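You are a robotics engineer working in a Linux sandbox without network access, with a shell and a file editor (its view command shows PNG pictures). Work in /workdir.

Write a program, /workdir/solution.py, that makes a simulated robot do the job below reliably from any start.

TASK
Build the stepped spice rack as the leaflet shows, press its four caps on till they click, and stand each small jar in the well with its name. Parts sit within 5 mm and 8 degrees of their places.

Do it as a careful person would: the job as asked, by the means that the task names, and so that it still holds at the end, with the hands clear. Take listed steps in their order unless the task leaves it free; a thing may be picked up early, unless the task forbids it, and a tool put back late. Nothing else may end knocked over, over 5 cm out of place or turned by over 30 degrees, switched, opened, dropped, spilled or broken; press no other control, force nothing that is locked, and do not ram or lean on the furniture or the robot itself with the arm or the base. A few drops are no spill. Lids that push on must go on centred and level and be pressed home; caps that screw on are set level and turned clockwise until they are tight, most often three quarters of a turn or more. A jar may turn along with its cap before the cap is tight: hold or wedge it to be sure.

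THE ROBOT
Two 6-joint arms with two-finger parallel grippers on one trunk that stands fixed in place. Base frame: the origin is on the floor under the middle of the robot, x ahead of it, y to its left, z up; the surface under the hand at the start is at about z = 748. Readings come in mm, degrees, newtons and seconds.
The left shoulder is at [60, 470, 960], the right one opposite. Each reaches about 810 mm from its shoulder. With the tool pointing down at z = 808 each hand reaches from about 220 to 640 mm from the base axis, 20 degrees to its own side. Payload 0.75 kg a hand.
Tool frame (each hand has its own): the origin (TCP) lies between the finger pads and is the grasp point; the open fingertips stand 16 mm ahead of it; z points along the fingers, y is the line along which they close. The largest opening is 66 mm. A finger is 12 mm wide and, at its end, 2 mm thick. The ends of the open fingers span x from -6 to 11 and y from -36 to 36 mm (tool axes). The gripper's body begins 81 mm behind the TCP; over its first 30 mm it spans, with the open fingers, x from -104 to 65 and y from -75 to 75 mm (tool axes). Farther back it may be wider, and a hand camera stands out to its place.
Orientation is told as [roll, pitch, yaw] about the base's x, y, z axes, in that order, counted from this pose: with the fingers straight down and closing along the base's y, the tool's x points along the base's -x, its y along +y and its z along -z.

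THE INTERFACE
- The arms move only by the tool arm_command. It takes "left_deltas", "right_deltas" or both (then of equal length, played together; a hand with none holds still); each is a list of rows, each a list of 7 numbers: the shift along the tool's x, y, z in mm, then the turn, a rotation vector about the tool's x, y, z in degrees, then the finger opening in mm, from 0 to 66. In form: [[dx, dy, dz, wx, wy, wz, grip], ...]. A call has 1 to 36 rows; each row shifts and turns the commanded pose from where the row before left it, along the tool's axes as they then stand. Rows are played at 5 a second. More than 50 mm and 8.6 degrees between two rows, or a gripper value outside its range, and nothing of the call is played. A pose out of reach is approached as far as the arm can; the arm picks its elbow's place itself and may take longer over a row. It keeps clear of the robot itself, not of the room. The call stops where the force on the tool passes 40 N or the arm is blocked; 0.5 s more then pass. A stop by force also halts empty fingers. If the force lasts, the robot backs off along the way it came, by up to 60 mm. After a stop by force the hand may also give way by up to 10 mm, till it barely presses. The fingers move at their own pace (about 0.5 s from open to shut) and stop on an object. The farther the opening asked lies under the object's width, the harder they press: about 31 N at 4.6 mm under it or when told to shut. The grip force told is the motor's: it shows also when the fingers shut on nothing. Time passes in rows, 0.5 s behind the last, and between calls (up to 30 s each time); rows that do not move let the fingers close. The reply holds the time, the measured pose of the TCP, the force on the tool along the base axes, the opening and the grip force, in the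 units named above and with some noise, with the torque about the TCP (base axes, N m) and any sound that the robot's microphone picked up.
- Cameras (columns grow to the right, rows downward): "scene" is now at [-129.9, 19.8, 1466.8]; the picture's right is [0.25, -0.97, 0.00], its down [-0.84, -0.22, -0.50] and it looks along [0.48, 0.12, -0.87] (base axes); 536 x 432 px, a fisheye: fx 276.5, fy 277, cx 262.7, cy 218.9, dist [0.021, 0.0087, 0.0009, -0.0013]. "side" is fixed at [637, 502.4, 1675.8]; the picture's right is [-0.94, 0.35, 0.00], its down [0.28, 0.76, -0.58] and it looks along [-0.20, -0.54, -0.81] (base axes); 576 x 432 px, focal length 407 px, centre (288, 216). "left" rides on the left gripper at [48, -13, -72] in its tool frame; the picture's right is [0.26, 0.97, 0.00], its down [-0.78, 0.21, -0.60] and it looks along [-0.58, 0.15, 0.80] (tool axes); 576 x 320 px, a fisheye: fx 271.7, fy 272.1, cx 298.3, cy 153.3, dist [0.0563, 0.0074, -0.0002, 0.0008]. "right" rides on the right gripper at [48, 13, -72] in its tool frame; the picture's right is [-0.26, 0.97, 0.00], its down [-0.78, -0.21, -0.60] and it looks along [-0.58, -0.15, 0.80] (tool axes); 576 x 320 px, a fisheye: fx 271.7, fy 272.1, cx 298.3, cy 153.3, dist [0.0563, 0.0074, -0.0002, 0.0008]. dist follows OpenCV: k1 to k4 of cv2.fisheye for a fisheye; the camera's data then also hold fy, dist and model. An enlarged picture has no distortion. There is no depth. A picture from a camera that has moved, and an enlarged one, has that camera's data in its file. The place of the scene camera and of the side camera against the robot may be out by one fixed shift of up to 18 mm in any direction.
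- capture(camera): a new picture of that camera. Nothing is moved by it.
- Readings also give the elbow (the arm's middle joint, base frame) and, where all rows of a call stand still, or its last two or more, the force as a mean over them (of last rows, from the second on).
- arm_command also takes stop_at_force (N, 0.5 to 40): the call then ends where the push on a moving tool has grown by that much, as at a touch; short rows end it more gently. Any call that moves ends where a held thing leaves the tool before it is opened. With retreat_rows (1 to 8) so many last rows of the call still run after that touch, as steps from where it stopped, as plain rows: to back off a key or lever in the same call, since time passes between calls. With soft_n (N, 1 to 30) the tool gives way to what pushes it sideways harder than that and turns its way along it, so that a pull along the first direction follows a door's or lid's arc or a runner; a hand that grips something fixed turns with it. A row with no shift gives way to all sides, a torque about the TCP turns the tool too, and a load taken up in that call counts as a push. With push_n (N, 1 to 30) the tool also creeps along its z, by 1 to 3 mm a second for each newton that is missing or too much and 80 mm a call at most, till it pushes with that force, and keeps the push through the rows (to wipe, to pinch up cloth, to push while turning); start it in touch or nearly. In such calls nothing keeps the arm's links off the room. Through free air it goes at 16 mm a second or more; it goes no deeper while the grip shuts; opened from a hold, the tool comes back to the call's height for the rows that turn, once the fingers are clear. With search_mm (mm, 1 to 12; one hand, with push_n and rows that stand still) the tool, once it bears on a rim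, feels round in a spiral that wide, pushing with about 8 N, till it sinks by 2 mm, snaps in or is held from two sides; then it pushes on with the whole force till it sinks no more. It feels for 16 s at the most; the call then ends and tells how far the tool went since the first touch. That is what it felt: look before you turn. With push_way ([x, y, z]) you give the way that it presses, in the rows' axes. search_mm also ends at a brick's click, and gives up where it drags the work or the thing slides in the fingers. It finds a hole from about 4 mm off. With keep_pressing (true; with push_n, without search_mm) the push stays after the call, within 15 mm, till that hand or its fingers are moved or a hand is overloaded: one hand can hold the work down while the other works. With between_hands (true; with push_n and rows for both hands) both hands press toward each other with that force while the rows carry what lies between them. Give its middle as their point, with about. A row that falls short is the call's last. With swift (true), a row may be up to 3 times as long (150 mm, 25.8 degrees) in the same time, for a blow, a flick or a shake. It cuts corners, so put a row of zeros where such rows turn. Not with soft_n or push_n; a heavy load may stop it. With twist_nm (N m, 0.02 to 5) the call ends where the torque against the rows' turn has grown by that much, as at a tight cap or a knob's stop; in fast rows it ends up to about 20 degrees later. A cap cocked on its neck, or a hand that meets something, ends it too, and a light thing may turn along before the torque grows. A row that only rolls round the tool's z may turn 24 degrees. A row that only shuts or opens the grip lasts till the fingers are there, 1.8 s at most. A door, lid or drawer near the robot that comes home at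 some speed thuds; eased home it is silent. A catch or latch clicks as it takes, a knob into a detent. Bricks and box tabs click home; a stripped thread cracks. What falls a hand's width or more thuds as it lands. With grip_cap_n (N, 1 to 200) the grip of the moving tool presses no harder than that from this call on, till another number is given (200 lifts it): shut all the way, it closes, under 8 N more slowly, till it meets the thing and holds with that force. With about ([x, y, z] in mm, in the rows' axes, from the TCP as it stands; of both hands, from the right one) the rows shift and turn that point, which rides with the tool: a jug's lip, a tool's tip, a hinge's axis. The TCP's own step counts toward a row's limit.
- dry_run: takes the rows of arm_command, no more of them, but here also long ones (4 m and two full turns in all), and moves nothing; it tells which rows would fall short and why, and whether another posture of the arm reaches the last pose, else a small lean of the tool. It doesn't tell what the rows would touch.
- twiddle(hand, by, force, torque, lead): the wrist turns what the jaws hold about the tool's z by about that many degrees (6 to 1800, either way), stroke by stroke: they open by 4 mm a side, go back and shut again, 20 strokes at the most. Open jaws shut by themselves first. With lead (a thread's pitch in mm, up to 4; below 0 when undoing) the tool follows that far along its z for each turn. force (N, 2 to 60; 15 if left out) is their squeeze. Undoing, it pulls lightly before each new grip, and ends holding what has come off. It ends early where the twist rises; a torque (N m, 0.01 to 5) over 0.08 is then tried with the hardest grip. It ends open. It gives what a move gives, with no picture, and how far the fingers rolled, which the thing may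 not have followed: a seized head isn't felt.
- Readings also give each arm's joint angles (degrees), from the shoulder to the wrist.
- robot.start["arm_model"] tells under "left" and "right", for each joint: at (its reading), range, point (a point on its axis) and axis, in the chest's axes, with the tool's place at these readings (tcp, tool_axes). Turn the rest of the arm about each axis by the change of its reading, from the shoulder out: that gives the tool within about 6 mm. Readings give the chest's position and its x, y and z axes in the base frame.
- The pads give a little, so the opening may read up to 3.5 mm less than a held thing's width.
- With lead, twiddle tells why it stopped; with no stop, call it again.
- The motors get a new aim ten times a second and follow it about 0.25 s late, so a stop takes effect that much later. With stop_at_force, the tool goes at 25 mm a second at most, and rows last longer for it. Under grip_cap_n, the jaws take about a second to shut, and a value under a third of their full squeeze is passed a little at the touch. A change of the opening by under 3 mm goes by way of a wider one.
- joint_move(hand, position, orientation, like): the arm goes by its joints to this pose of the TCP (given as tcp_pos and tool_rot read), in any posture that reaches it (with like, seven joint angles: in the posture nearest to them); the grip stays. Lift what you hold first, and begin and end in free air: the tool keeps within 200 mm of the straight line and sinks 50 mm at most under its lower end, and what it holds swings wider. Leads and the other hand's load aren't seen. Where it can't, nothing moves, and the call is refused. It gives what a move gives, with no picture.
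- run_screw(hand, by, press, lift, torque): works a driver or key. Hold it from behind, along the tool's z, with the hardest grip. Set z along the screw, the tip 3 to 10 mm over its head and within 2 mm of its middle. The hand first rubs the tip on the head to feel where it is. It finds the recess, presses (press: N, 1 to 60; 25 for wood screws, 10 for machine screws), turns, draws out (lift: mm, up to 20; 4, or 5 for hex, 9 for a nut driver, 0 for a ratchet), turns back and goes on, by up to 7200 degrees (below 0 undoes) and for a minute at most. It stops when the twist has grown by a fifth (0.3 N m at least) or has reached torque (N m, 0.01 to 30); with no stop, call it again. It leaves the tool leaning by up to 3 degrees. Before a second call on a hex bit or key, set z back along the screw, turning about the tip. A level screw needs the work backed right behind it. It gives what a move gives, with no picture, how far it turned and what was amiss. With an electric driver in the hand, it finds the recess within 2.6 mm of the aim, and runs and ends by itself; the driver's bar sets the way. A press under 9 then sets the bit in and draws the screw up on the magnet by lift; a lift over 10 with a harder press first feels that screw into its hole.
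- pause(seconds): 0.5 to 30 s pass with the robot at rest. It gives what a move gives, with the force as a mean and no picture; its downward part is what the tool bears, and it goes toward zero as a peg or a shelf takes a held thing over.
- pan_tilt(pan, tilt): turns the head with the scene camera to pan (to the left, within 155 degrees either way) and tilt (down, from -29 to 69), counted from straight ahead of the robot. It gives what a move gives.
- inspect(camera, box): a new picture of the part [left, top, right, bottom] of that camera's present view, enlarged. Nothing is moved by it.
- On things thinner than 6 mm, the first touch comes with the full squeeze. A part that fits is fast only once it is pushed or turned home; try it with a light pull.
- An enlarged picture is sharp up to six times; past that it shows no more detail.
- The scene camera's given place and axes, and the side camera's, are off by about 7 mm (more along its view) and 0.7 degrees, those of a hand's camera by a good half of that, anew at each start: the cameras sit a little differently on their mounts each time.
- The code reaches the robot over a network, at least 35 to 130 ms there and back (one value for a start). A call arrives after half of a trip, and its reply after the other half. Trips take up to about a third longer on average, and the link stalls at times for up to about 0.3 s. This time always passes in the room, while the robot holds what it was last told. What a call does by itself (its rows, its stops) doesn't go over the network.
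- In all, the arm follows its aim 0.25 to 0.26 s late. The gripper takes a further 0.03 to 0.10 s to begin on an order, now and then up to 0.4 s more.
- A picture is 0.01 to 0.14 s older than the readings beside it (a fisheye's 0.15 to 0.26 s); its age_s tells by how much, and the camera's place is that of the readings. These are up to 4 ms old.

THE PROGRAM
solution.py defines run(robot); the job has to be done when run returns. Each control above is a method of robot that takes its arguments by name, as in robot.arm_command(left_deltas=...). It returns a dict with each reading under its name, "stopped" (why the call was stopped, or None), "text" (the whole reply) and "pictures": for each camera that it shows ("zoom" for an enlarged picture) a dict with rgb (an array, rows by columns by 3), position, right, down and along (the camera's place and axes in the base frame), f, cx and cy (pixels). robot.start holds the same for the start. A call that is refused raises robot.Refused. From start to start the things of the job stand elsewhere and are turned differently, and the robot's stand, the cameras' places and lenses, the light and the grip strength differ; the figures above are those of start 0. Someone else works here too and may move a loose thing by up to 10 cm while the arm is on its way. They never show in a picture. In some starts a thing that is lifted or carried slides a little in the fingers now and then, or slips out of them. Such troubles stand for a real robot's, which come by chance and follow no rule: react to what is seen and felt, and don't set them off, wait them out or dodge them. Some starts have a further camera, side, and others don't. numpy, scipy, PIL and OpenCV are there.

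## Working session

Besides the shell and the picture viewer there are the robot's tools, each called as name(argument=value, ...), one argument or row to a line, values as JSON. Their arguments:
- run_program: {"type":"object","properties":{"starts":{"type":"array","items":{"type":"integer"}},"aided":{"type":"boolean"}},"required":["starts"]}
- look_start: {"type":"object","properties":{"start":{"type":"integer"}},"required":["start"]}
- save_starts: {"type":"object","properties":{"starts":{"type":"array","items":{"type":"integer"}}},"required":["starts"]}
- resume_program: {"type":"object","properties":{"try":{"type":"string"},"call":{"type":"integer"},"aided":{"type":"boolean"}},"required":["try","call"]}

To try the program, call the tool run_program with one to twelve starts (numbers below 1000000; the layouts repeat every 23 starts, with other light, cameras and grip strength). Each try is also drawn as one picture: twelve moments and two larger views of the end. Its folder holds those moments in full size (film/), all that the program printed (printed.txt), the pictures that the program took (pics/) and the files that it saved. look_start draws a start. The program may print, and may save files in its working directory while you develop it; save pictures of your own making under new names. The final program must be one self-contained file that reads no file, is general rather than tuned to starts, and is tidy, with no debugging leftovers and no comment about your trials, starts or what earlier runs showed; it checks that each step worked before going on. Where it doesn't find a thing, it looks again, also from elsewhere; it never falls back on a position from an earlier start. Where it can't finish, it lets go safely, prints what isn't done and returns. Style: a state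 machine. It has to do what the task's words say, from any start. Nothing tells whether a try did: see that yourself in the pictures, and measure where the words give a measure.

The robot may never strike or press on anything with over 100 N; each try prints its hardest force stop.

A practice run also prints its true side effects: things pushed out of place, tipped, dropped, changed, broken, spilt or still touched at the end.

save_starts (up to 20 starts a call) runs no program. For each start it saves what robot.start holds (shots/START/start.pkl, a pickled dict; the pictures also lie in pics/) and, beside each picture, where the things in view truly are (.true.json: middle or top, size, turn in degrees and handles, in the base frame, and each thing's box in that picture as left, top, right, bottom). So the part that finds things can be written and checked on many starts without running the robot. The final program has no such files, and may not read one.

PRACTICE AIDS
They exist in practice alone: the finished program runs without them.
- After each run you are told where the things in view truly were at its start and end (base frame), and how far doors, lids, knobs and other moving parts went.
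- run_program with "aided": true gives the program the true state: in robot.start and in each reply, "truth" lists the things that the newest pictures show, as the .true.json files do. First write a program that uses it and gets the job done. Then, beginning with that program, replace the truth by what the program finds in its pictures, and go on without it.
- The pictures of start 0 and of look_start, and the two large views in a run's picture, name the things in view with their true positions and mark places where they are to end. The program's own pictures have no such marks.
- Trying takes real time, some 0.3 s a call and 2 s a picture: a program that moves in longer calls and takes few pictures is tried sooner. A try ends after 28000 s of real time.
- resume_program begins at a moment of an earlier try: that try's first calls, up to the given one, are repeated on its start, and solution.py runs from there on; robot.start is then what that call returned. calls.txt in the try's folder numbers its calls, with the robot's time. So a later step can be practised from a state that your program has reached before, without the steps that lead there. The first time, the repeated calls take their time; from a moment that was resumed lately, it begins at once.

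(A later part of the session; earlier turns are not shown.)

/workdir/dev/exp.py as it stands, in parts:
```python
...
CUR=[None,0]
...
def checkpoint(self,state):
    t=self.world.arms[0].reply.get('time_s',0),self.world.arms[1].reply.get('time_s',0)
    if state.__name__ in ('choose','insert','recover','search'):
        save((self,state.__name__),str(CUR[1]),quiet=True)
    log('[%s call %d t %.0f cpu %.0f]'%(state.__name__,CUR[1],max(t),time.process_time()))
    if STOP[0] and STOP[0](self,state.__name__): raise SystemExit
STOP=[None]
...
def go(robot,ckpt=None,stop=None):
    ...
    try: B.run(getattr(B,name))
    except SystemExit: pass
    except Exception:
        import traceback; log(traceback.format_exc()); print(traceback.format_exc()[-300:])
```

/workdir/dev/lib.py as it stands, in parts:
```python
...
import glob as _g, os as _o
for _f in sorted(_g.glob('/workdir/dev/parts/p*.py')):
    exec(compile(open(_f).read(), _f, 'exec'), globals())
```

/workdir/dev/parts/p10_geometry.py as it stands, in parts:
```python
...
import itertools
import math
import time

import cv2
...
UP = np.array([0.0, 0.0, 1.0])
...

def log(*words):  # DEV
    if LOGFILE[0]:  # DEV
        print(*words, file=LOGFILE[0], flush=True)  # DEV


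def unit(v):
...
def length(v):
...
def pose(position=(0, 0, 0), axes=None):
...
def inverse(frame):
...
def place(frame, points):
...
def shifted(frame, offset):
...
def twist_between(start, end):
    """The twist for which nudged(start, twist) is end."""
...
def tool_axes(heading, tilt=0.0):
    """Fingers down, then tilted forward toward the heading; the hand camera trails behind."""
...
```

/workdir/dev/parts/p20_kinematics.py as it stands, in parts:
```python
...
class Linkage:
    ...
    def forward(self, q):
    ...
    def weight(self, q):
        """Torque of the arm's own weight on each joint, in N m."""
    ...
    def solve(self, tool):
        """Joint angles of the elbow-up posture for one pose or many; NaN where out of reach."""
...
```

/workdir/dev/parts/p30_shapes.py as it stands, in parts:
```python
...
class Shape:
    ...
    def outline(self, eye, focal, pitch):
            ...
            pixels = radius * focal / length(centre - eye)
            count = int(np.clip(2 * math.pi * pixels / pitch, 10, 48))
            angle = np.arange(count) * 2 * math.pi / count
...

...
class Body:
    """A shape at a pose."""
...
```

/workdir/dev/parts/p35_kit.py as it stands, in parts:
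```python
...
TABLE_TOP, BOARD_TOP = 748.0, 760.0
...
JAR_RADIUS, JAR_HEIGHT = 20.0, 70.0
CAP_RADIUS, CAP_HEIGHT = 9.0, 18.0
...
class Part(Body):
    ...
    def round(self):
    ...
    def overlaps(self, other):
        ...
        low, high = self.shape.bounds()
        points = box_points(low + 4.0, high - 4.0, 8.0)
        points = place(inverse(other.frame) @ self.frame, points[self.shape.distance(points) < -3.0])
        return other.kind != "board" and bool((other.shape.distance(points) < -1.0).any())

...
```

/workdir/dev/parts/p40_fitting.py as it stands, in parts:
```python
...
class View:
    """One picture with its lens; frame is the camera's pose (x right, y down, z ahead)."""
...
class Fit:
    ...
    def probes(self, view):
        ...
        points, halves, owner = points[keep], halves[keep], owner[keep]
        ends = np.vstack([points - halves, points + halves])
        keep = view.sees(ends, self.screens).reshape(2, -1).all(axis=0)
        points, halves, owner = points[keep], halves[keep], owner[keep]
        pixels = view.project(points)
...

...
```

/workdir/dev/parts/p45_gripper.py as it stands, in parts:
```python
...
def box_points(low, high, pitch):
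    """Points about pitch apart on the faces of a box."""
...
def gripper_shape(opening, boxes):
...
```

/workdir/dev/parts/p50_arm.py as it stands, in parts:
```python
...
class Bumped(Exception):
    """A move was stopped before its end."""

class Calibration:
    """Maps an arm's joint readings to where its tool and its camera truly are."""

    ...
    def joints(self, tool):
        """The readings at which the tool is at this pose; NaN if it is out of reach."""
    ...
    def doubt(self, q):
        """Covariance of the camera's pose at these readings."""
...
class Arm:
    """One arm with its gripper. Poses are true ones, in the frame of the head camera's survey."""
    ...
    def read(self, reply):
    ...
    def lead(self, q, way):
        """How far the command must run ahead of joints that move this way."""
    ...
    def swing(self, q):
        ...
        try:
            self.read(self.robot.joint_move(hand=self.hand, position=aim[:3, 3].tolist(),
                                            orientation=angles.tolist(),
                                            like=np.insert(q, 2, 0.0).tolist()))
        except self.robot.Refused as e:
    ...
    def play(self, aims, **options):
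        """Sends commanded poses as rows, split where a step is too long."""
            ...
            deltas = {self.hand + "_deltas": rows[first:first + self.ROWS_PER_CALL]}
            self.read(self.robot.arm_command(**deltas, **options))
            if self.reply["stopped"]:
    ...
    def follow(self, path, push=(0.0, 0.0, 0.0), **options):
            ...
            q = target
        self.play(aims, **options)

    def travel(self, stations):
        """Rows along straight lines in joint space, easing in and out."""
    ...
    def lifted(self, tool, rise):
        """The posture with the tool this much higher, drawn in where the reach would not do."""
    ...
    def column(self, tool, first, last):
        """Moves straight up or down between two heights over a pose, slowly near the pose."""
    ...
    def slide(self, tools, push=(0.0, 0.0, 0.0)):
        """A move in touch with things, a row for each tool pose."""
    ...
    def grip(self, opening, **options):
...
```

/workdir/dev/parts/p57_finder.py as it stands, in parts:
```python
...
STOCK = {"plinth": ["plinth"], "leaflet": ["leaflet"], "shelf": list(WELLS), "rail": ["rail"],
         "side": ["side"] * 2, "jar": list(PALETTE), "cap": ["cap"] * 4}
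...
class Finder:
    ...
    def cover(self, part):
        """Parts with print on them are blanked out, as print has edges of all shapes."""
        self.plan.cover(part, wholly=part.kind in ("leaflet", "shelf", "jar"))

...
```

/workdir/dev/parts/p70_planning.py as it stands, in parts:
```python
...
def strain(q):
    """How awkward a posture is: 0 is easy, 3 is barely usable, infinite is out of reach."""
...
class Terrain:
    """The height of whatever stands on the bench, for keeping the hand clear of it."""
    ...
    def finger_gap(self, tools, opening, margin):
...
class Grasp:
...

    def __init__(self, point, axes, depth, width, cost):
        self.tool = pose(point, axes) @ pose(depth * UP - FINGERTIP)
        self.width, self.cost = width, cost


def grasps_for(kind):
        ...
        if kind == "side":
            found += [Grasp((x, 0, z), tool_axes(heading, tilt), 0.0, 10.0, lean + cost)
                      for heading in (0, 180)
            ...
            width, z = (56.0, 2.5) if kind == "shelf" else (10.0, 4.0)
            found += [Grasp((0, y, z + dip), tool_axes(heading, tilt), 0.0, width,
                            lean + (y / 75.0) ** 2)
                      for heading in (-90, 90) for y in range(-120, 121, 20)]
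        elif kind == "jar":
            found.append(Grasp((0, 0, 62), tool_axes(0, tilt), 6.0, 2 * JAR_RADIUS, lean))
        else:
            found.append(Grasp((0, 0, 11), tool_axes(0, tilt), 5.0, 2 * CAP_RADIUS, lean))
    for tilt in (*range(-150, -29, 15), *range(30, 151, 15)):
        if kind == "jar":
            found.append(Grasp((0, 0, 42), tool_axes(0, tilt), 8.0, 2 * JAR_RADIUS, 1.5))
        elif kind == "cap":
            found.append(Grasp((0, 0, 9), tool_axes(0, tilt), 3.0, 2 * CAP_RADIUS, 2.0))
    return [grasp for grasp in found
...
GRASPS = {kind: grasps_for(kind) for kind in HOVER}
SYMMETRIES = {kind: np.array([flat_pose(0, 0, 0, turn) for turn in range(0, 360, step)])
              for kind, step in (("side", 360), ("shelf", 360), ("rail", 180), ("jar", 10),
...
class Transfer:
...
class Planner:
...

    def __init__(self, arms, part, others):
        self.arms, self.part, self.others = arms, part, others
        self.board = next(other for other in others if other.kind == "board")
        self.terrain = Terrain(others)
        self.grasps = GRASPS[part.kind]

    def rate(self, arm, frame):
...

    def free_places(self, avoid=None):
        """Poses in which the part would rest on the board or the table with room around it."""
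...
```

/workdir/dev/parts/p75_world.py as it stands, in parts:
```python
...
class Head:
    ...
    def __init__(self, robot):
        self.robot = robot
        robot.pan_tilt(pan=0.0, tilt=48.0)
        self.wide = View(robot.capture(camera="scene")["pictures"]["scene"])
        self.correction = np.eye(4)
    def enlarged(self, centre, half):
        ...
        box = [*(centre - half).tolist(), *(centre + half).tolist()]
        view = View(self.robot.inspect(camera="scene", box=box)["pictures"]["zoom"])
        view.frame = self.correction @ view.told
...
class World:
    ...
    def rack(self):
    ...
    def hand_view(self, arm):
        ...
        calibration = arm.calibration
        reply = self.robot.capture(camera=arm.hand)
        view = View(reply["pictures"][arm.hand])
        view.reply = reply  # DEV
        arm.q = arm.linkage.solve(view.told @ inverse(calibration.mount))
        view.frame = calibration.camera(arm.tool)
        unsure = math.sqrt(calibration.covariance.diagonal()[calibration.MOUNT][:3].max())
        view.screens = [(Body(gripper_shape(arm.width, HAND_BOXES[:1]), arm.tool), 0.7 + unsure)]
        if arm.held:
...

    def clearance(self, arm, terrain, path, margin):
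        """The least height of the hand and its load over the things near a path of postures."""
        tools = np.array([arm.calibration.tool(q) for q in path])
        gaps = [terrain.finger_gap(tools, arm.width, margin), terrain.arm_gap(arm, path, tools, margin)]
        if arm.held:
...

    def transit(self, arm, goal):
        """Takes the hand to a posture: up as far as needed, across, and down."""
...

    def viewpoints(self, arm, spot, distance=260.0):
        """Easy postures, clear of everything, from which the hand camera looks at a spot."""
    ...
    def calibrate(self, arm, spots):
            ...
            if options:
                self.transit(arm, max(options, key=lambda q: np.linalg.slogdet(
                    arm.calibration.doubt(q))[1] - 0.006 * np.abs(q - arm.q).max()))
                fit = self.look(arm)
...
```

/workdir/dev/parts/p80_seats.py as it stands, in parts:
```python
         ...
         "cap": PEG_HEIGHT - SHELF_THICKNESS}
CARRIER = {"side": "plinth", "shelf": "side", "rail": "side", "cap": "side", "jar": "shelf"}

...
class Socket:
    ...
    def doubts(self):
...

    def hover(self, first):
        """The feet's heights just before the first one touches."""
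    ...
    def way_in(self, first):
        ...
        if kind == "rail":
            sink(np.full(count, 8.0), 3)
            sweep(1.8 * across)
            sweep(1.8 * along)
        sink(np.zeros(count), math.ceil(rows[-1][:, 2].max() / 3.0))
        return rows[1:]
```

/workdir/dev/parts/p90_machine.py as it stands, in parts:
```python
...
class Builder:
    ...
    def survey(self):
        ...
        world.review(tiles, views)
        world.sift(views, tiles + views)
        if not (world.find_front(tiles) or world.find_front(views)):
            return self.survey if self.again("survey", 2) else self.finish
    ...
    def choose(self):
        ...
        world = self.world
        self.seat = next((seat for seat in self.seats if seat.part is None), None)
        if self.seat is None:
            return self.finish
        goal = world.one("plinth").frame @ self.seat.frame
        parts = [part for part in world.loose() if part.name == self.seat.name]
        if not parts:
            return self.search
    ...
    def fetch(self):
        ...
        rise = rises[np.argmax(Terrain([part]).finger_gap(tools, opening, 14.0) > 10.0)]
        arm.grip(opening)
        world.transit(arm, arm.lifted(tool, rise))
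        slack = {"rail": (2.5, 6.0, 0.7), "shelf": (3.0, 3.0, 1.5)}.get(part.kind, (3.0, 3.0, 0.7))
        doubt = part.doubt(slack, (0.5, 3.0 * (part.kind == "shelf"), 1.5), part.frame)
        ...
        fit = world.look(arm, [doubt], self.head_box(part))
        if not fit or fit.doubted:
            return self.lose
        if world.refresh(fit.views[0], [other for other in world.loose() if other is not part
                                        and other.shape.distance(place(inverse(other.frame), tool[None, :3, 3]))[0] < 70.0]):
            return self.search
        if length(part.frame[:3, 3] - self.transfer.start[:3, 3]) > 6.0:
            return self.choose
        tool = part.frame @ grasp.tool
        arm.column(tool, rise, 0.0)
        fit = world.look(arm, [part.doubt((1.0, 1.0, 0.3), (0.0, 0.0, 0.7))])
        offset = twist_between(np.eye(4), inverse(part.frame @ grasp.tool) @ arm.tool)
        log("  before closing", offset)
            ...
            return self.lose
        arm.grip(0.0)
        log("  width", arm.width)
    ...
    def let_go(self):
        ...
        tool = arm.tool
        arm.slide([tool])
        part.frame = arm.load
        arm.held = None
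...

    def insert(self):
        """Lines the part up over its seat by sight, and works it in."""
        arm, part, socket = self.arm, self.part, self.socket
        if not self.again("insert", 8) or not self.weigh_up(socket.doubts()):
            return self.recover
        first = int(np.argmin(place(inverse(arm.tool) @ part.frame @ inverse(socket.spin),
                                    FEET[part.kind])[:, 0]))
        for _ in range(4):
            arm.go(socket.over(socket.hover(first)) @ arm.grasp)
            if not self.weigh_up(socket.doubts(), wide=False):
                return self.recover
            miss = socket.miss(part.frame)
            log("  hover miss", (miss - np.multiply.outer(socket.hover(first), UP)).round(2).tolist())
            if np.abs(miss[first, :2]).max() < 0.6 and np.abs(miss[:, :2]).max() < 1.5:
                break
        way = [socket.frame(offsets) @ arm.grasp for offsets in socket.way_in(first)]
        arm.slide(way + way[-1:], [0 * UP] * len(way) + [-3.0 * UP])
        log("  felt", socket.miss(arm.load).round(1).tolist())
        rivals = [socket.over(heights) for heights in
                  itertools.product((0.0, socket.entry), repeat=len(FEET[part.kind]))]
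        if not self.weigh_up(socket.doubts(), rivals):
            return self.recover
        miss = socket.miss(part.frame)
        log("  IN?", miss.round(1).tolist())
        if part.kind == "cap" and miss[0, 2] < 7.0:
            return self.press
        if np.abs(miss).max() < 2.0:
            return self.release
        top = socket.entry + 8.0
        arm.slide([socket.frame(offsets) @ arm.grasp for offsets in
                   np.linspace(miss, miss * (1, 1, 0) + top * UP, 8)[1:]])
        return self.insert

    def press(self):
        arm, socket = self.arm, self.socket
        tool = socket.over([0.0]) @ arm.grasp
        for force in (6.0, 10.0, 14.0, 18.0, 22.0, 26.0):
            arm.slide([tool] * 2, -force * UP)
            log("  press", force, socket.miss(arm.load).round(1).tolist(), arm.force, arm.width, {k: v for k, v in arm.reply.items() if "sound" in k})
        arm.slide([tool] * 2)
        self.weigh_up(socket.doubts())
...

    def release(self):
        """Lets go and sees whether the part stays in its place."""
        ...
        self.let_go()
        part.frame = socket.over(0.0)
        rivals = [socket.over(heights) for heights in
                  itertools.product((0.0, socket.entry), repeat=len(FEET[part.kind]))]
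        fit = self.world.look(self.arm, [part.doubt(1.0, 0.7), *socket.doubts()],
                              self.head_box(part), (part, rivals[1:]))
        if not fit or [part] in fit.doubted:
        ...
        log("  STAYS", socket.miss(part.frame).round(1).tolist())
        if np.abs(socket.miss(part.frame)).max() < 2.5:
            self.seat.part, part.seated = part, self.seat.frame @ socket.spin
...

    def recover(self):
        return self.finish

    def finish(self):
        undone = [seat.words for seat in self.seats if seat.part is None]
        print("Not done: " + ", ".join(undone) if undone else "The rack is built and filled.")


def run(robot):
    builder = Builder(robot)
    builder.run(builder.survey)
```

```bash
cd /workdir; python3 - <<'E'
def sub(p,*pairs):
    p='dev/parts/'+p; s=open(p).read()
    for a,b in pairs:
        if isinstance(a,tuple): a=s[s.index(a[0]):s.index(a[1])] if a[1] else s[s.index(a[0]):]
        assert s.count(a)==1,(p,a,s.count(a)); s=s.replace(a,b)
    open(p,'w').write(s)
open('dev/sub.py','w').write('''def sub(p,*pairs):
    p='/workdir/dev/parts/'+p; s=open(p).read()
    for a,b in pairs:
        if isinstance(a,tuple):
            i=s.index(a[0]); a=s[i:s.index(a[1],i)] if a[1] else s[i:]
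        assert s.count(a)==1,(p,a,s.count(a)); s=s.replace(a,b)
    open(p,'w').write(s)
''')
sub('p30_shapes.py',("pixels / pitch, 10, 48","pixels / pitch, 10 + 6 * (pixels > 16.0), 48"))
sub('p40_fitting.py',('''        ends = np.vstack([points - halves, points + halves])
''','''        ends = np.vstack([points - halves, points + halves])
        ends += 1.2 * unit(view.position - ends)
'''))
sub('p35_kit.py',('''        points = box_points(low + 4.0, high - 4.0, 8.0)
''','''        points = np.vstack([box_points(low + 4.0, high - 4.0, 5.0), self.shape.middle])
'''))
sub('p57_finder.py',('''        """Parts with print on them are blanked out, as print has edges of all shapes."""
        self.plan.cover(part, wholly=part.kind in ("leaflet", "shelf", "jar"))''',
'''        """Small and printed parts are blanked out, lest their edges be taken for another part."""
        self.plan.cover(part, wholly=part.kind in ("leaflet", "shelf", "jar", "cap"))'''))
sub('p50_arm.py',('''class Calibration:
''','''class Listener:
    """Passes calls on to the robot, and counts the sounds that its replies report."""

    def __init__(self, robot):
        self.start, self.Refused = robot.start, robot.Refused
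        self.robot, self.sounds = robot, collections.Counter()

    def call(self, control, **arguments):
        reply = getattr(self.robot, control)(**arguments)
        self.sounds.update(re.findall(r"[a-z]+", " ".join(re.findall(r"heard:(.*)", reply["text"]))))
        return reply


class Calibration:
'''),
('''            self.read(self.robot.joint_move(hand=self.hand, position=aim[:3, 3].tolist(),
                                            orientation=angles.tolist(),
                                            like=np.insert(q, 2, 0.0).tolist()))''',
'''            before = self.q  # DEV
            self.read(self.robot.call("joint_move", hand=self.hand, position=aim[:3, 3].tolist(),
                                      orientation=angles.tolist(),
                                      like=np.insert(q, 2, 0.0).tolist()))
            record("swing", self, before, q, aim)  # DEV'''),
("self.read(self.robot.arm_command(**deltas, **options))","self.read(self.robot.call(\"arm_command\", **deltas, **options))"),
('''        self.play(aims, **options)

    def travel''','''        before = path[-2] if len(path) > 1 else self.q  # DEV
        self.play(aims, **options)
        record("follow", self, before, q, self.aim)  # DEV

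    def relax(self):
        """Sets the command so that the hand pushes on nothing."""
        self.play([self.linkage.forward(self.q + self.lead(self.q, np.zeros(6)))])

    def travel'''))
sub('p10_geometry.py',("import math\n","import math\nimport re\n"),('''def log(*words):  # DEV
''','''RECORDS = []  # DEV


def record(kind, arm, before, q, aim):  # DEV
    import sys  # DEV
    RECORDS.append((kind, sys._getframe(2).f_code.co_name, arm.hand, before, q, arm.linkage.solve(aim), arm.q, arm.lead(q, np.zeros(6)), arm.linkage.weight(q), arm.held and arm.held.kind, arm.reply["time_s"]))  # DEV


def log(*words):  # DEV
'''))
sub('p75_world.py',
('''        robot.pan_tilt(pan=0.0, tilt=48.0)
        self.wide = View(robot.capture(camera="scene")["pictures"]["scene"])''','''        robot.call("pan_tilt", pan=0.0, tilt=48.0)
        self.wide = View(robot.call("capture", camera="scene")["pictures"]["scene"])'''),
('self.robot.inspect(camera="scene", box=box)','self.robot.call("inspect", camera="scene", box=box)'),
('self.robot.capture(camera=arm.hand)','self.robot.call("capture", camera=arm.hand)'),
('''        self.robot = robot
        self.arms = [Arm(robot, hand) for hand in HANDS]''','''        self.robot = Listener(robot)
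        self.arms = [Arm(self.robot, hand) for hand in HANDS]'''),
('''        view.reply = reply  # DEV
''',''),
('''        unsure = math.sqrt(calibration.covariance.diagonal()[calibration.MOUNT][:3].max())
        view.screens = [(Body(gripper_shape(arm.width, HAND_BOXES[:1]), arm.tool), 0.7 + unsure)]''',
'''        unsure = math.sqrt(calibration.covariance.diagonal()[calibration.MOUNT][:3].max())
        view.screens = [(Body(gripper_shape(arm.width, HAND_BOXES[:1]), arm.tool), 0.4 + unsure)]'''),
('''    def clearance(self, arm, terrain, path, margin):''','''    def clearance(self, arm, terrain, path, margin, opening):'''),
("gaps = [terrain.finger_gap(tools, arm.width, margin),","gaps = [terrain.finger_gap(tools, opening, margin),"),
(("    def transit(self, arm, goal):","    def viewpoints"),'''    def transit(self, arm, goal, opening=None):
        """Takes the hand to a posture: up as far as needed, across with a new opening, and down."""
        for other in self.arms:
            if other is not arm and np.abs(other.q - other.parking).max() > 8.0:
                self.transit(other, other.parking)
        terrain = Terrain(self.obstacles(arm.held), floor=BOARD_TOP + JAR_HEIGHT - 10.0)
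        rises = (15.0, 35.0, 55.0, 80.0, 115.0, 155.0, 200.0, 260.0)
        ups, downs = (list(itertools.takewhile(
            lambda q: np.isfinite(q).all(),
            [end] + [arm.lifted(arm.calibration.tool(end), rise) for rise in rises]))
            for end in (arm.q, goal))
        best = (0.0, None, None)
        for up, down in sorted(itertools.product(range(len(ups)), range(len(downs))), key=sum):
            steps = math.ceil(np.abs(downs[down] - ups[up]).max() / 3.0) + 2
            room = self.clearance(arm, terrain, np.linspace(ups[up], downs[down], steps), 22.0,
                                  max(arm.width, opening or 0.0))
            if room > best[0]:
                best = room, ups[1:up + 1], downs[down::-1]
            if room > 18.0:
                break
        room, climb, descent = best
        if room < 18: log("   transit room %.0f" % room)  # DEV
        if descent is None:
            raise Bumped("no free way")
        if opening is not None and abs(opening - arm.opening) > 0.5:
            if climb:
                arm.travel(climb)
            climb, arm.opening = [], opening
        arm.travel(climb + descent)

'''),
('''                self.transit(arm, max(options, key=lambda q: np.linalg.slogdet(
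                    arm.calibration.doubt(q))[1] - 0.006 * np.abs(q - arm.q).max()))''','''                self.transit(arm, max(options, key=lambda q: np.linalg.slogdet(
                    arm.calibration.doubt(q))[1] - 0.006 * np.abs(q - arm.q).max()), FULL_OPENING)'''))
sub('p70_planning.py',
('''    def __init__(self, point, axes, depth, width, cost):
        self.tool = pose(point, axes) @ pose(depth * UP - FINGERTIP)
        self.width, self.cost = width, cost
''','''    def __init__(self, tool, width, cost):
        self.tool, self.width, self.cost = tool, width, cost

    @classmethod
    def at(cls, point, axes, depth, width, cost):
        """The grasp whose fingertips reach a depth beyond a point."""
        return cls(pose(point, axes) @ pose(depth * UP - FINGERTIP), width, cost)
'''),
("found += [Grasp((x, 0, z)","found += [Grasp.at((x, 0, z)"),("found += [Grasp((0, y, z + dip), tool_axes(heading, tilt), 0.0, width,\n                            lean","found += [Grasp.at((0, y, z + dip), tool_axes(heading, tilt), 0.0, width,\n                               lean"),
("Grasp((0, 0, 62)","Grasp.at((0, 0, 62)"),("Grasp((0, 0, 11)","Grasp.at((0, 0, 11)"),("Grasp((0, 0, 42)","Grasp.at((0, 0, 42)"),("Grasp((0, 0, 9)","Grasp.at((0, 0, 9)"),
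('''SYMMETRIES =''','''PRESSES = [Grasp(pose((0, 0, CAP_HEIGHT), tool_axes(0, tilt))
                 @ pose(-FINGERTIP - (np.clip(tilt / 3.0, -5.0, 5.0), 0, 0)), 0.0, (tilt / 30.0) ** 2)
           for tilt in range(-30, 51, 10)]
SYMMETRIES ='''),
('''    def __init__(self, arms, part, others):
        self.arms, self.part, self.others = arms, part, others
''','''    def __init__(self, arms, part, others, grasps=None):
        self.arms, self.part = arms, part
'''),
("        self.grasps = GRASPS[part.kind]\n","        self.grasps = grasps or GRASPS[part.kind]\n"),
('''    def free_places(self''','''    def easiest(self, frames):
        """The easiest way to have a hand on the part at one of these poses, or None."""
        best = None
        own = np.array([grasp.cost for grasp in self.grasps])
        for (rank, frame), arm in itertools.product(enumerate(frames), self.arms):
            if best and best.cost < 0.02 * rank:
                break
            costs = self.rate(arm, frame) + own + 0.02 * rank
            spin, grasp = np.unravel_index(costs.argmin(), costs.shape)
            if costs.min() < (best.cost if best else np.inf):
                spun = frame @ SYMMETRIES[self.part.kind][spin]
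                best = Transfer(arm, self.grasps[grasp], spun, spun, False, costs.min())
        return best

    def free_places(self'''))
sub('p80_seats.py',
('''CARRIER =''','''TRIED_AT = {"side": 5.5, "shelf": 17.0, "rail": 4.0, "jar": 0.0, "cap": 0.0}
CARRIER ='''),
('''    def hover(self, first):''','''    def rivals(self):
        """The poses in which each foot has either gone in or stayed on top."""
        return [self.over(heights) for heights in
                itertools.product((TRIED_AT[self.seat.kind], self.entry), repeat=len(self.seat.feet))]

    def hover(self, first):'''),
('''            sink(np.full(count, 8.0), 3)
''','''            sink(np.full(count, 8.0), 3)
'''),
('''        sink(np.zeros(count), math.ceil(rows[-1][:, 2].max() / 3.0))
''','''        sink(np.full(count, TRIED_AT[kind]), 3)
'''))
sub('p90_machine.py',
('''        world.sift(views, tiles + views)
        if not''','''        if any(world.missing(kind) for kind in STOCK):
            world.sift(views, tiles + views)
        if not'''),
('''        self.seat = next((seat for seat in self.seats if seat.part is None), None)
        if self.seat is None:
            return self.finish
''','''        self.seat = next((seat for seat in self.seats if seat.part is None), None)
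        if self.unclicked() and (self.seat is None or self.seat.kind in ("cap", "rail")):
            return self.press
        if self.seat is None:
            return self.finish
'''),
('''        arm.grip(opening)
        world.transit(arm, arm.lifted(tool, rise))
''','''        world.transit(arm, arm.lifted(tool, rise), opening)
'''),
(('''        offset = twist_between(np.eye(4), inverse(part.frame''','''        arm.grip(0.0)'''),
'''        if not fit or fit.doubted:
            arm.column(tool, 0.0, rise)
            return self.lose
        tool = part.frame @ grasp.tool
        log("  before closing", twist_between(np.eye(4), inverse(tool) @ arm.tool))
        if length(twist_between(tool, arm.tool)[:3]) > 2.0:
            arm.slide([tool] * 2)
        offset = twist_between(np.eye(4), inverse(tool) @ arm.tool)
'''),
('''        arm.slide([tool])
        part.frame = arm.load''','''        arm.relax()
        part.frame = arm.load'''),
(('''    def insert(self):''','''    def release(self):'''),'''    def insert(self):
        """Lines the part up over its seat by sight, and works it in."""
        arm, part, socket = self.arm, self.part, self.socket
        if not self.again(self.transfer, 4) or not self.weigh_up(socket.doubts()):
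            return self.recover
        hovers = [socket.over(socket.hover(first)) @ arm.grasp for first in range(len(FEET[part.kind]))]
        first = int(np.argmin([strain(arm.calibration.joints(tool)) + 0.002 * (
            place(inverse(tool), place(socket.plinth.frame, foot))[0])
            for tool, foot in zip(hovers, self.seat.feet)]))
        for _ in range(2):
            arm.go(hovers[first])
            miss = socket.miss(arm.load)
            log("  hover miss", first, (miss - np.multiply.outer(socket.hover(first), UP)).round(1).tolist())
            if np.abs(miss[first, :2]).max() < 0.8:
                break
        arm.slide([socket.frame(offsets) @ arm.grasp for offsets in socket.way_in(first)])
        log("  felt", socket.miss(arm.load).round(1).tolist())
        seen = self.weigh_up(socket.doubts(), socket.rivals())
        miss = socket.miss(part.frame)
        log("  IN?", seen, miss.round(1).tolist())
        if (not seen or np.abs(miss[:, :2]).max() > 2.5
                or miss[:, 2].max() > TRIED_AT[part.kind] + (4.5 if part.kind == "cap" else 3.0)):
            arm.column(arm.tool, 0.0, socket.entry - TRIED_AT[part.kind] + 14.0)
            return self.insert
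        if TRIED_AT[part.kind]:
            heights = np.linspace(TRIED_AT[part.kind], -1.5, round(TRIED_AT[part.kind] / 3) + 2)
            arm.slide([socket.over(height) @ arm.grasp for height in heights[1:]])
            log("  sunk", socket.miss(arm.load).round(1).tolist())
        return self.release

    def unclicked(self):
        """How many of the mounted caps have not clicked, or have come off again."""
        sounds = self.world.robot.sounds
        return sum(part.kind == "cap" for part in self.world.rack()) - sounds["snap"] + sounds["pop"]

    def press(self):
        """Presses a cap with shut fingertips until it clicks; the caps take turns, newest first."""
        world = self.world
        seats = [seat for seat in reversed(self.seats) if seat.kind == "cap" and seat.part]
        seat = seats[self.tries[self.seat, "press"] % len(seats)]
        cap = seat.part
        self.transfer = Planner(world.arms, cap, world.obstacles(cap), PRESSES).easiest([cap.frame])
        if not self.transfer or not self.again("press", 2 * len(seats)):
            return self.finish
        log("PRESS", seat.words, self.arm.hand, self.transfer.cost, dict(world.robot.sounds))
        arm, touch = self.arm, inverse(cap.frame) @ self.transfer.start @ self.transfer.grasp.tool
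        world.transit(arm, arm.lifted(cap.frame @ touch, 22.0), 0.0)
        socket = Socket(seat, world.rack(), inverse(seat.frame) @ cap.seated)
        fit = world.look(arm, socket.doubts())
        if not fit or world.rack() in fit.doubted:
            return self.recover
        tool = socket.over(0.0) @ touch
        arm.go(shifted(tool, 6.0 * UP))
        snaps = world.robot.sounds["snap"]
        for force in (6.0, 13.0, 20.0, 28.0):
            arm.slide([tool] * 2, -force * UP)
            log("  press", force, (arm.tool - tool)[:3, 3], arm.force)
            if world.robot.sounds["snap"] > snaps:
                break
        arm.column(tool, 0.0, 25.0)
        return self.choose

'''),
('''        part.frame = socket.over(0.0)
        rivals = [socket.over(heights) for heights in
                  itertools.product((0.0, socket.entry), repeat=len(FEET[part.kind]))]
        fit = self.world.look(self.arm, [part.doubt(1.0, 0.7), *socket.doubts()],
                              self.head_box(part), (part, rivals[1:]))''','''        part.frame = socket.over(0.0)
        fit = self.world.look(self.arm, [part.doubt(1.0, 0.7), *socket.doubts()],
                              self.head_box(part), (part, socket.rivals()[1:]))'''),
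("        if np.abs(socket.miss(part.frame)).max() < 2.5:","        if np.abs(socket.miss(part.frame)).max() < (4.5 if part.kind == \"cap\" else 2.8):"),
(('''    def recover(self):''','''    def finish(self):'''),'''    def recover(self):
        """Backs off after something unforeseen; a part still held is put down to be taken anew."""
        world = self.world
        if not self.transfer or not self.again("recover", 6):
            return self.finish
        arm, part = self.arm, self.arm.held
        arm.relax()
        if part and arm.width < self.transfer.grasp.width - 6.0:
            arm.held = None
            world.parts.remove(part)
        arm.column(arm.tool, 0.0, 35.0)
        if not arm.held:
            return self.choose
        planner = Planner([arm], part, world.obstacles(part),
                          [Grasp(arm.grasp, self.transfer.grasp.width, 0.0)])
        places = sorted(planner.free_places()[:-1], key=lambda frame: length(frame[:3, 3] - part.position))
        self.transfer = planner.easiest(places) or self.transfer
        return self.finish if self.transfer.final else self.carry

'''))
E
python3 - <<'E'
p='/workdir/dev/exp.py'; s=open(p).read()
s=s.replace("    except SystemExit: pass\n","    except SystemExit: pass\n")
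s=s.replace("    if STOP[0] and STOP[0]","    pickle.dump(RECORDS,open('records.pkl','wb'))\n    if STOP[0] and STOP[0]")
s=s.replace("log('[%s call %d t %.0f cpu %.0f]'%(state.__name__,CUR[1],max(t),time.process_time()))","log('[%s call %d t %.0f cpu %.0f real %.0f]'%(state.__name__,CUR[1],max(t),time.process_time(),time.time()-T0))")
s=s.replace("CK=[0]","T0=time.time()")
s=s.replace("if state.__name__ in ('choose','insert','recover','search'):","if state.__name__ in ('choose','recover','search'):")
open(p,'w').write(s)
E
cd /workdir/dev; grep -n "free_places\|concatenate" parts/p70_planning.py; python3 -c "
from exp import *
for g in PRESSES[::2]:
    P=place(g.tool,[(-1,0,16.5),(10.5,0,16.5)]); print(P.round(1).tolist())"
```

```text
175:    def free_places(self, avoid=None):
189:        frames = np.concatenate([frames, [self.part.frame @ flat_pose(0, 0, 0, 180)]])
210:        places += self.free_places(avoid)
[[0.4, 0.0, 17.8], [-9.5, 0.0, 23.5]]
[[2.1, 0.0, 17.6], [-9.2, 0.0, 19.6]]
[[8.7, 0.0, 19.5], [-2.6, 0.0, 17.5]]
[[9.1, 0.0, 23.2], [-0.9, 0.0, 17.5]]
[[6.7, 0.0, 26.0], [-0.6, 0.0, 17.2]]
```

```bash
cd /workdir; ls dev dev/parts; wc -l dev/parts/*.py; cat solution.py
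```

```text
dev:
__pycache__
cam22.pkl
data.py
exp.py
kitparam.py
lg.sh
lib.py
lst.py
mont.py
par.sh
parts
plot.py
raw.py
sub.py
t1.py
t10.py
t11.py
t12.py
t13.py
t14.py
t15.py
t16.py
t17.py
t18.py
t19.py
t2.py
t20.py
t21.py
t22.py
t23.py
t24.py
t25.py
t26.py
t27.py
t28.py
t29.py
t3.py
t30.py
t31.py
t4.py
t5.py
t6.py
t6b.py
t7.py
t8.py
t9.py
views.pkl
viz.py

dev/parts:
p10_geometry.py
p20_kinematics.py
p30_shapes.py
p35_kit.py
p40_fitting.py
p45_gripper.py
p50_arm.py
p55_plan.py
p57_finder.py
p70_planning.py
p75_world.py
p80_seats.py
p90_machine.py
   108 dev/parts/p10_geometry.py
    94 dev/parts/p20_kinematics.py
   150 dev/parts/p30_shapes.py
   145 dev/parts/p35_kit.py
   275 dev/parts/p40_fitting.py
    43 dev/parts/p45_gripper.py
   261 dev/parts/p50_arm.py
    97 dev/parts/p55_plan.py
   252 dev/parts/p57_finder.py
   255 dev/parts/p70_planning.py
   290 dev/parts/p75_world.py
   119 dev/parts/p80_seats.py
   292 dev/parts/p90_machine.py
  2381 total
import sys,os; sys.path.insert(0,'/workdir/dev')
os.environ['OMP_NUM_THREADS']='1'
from exp import go
def run(robot): go(robot)
```

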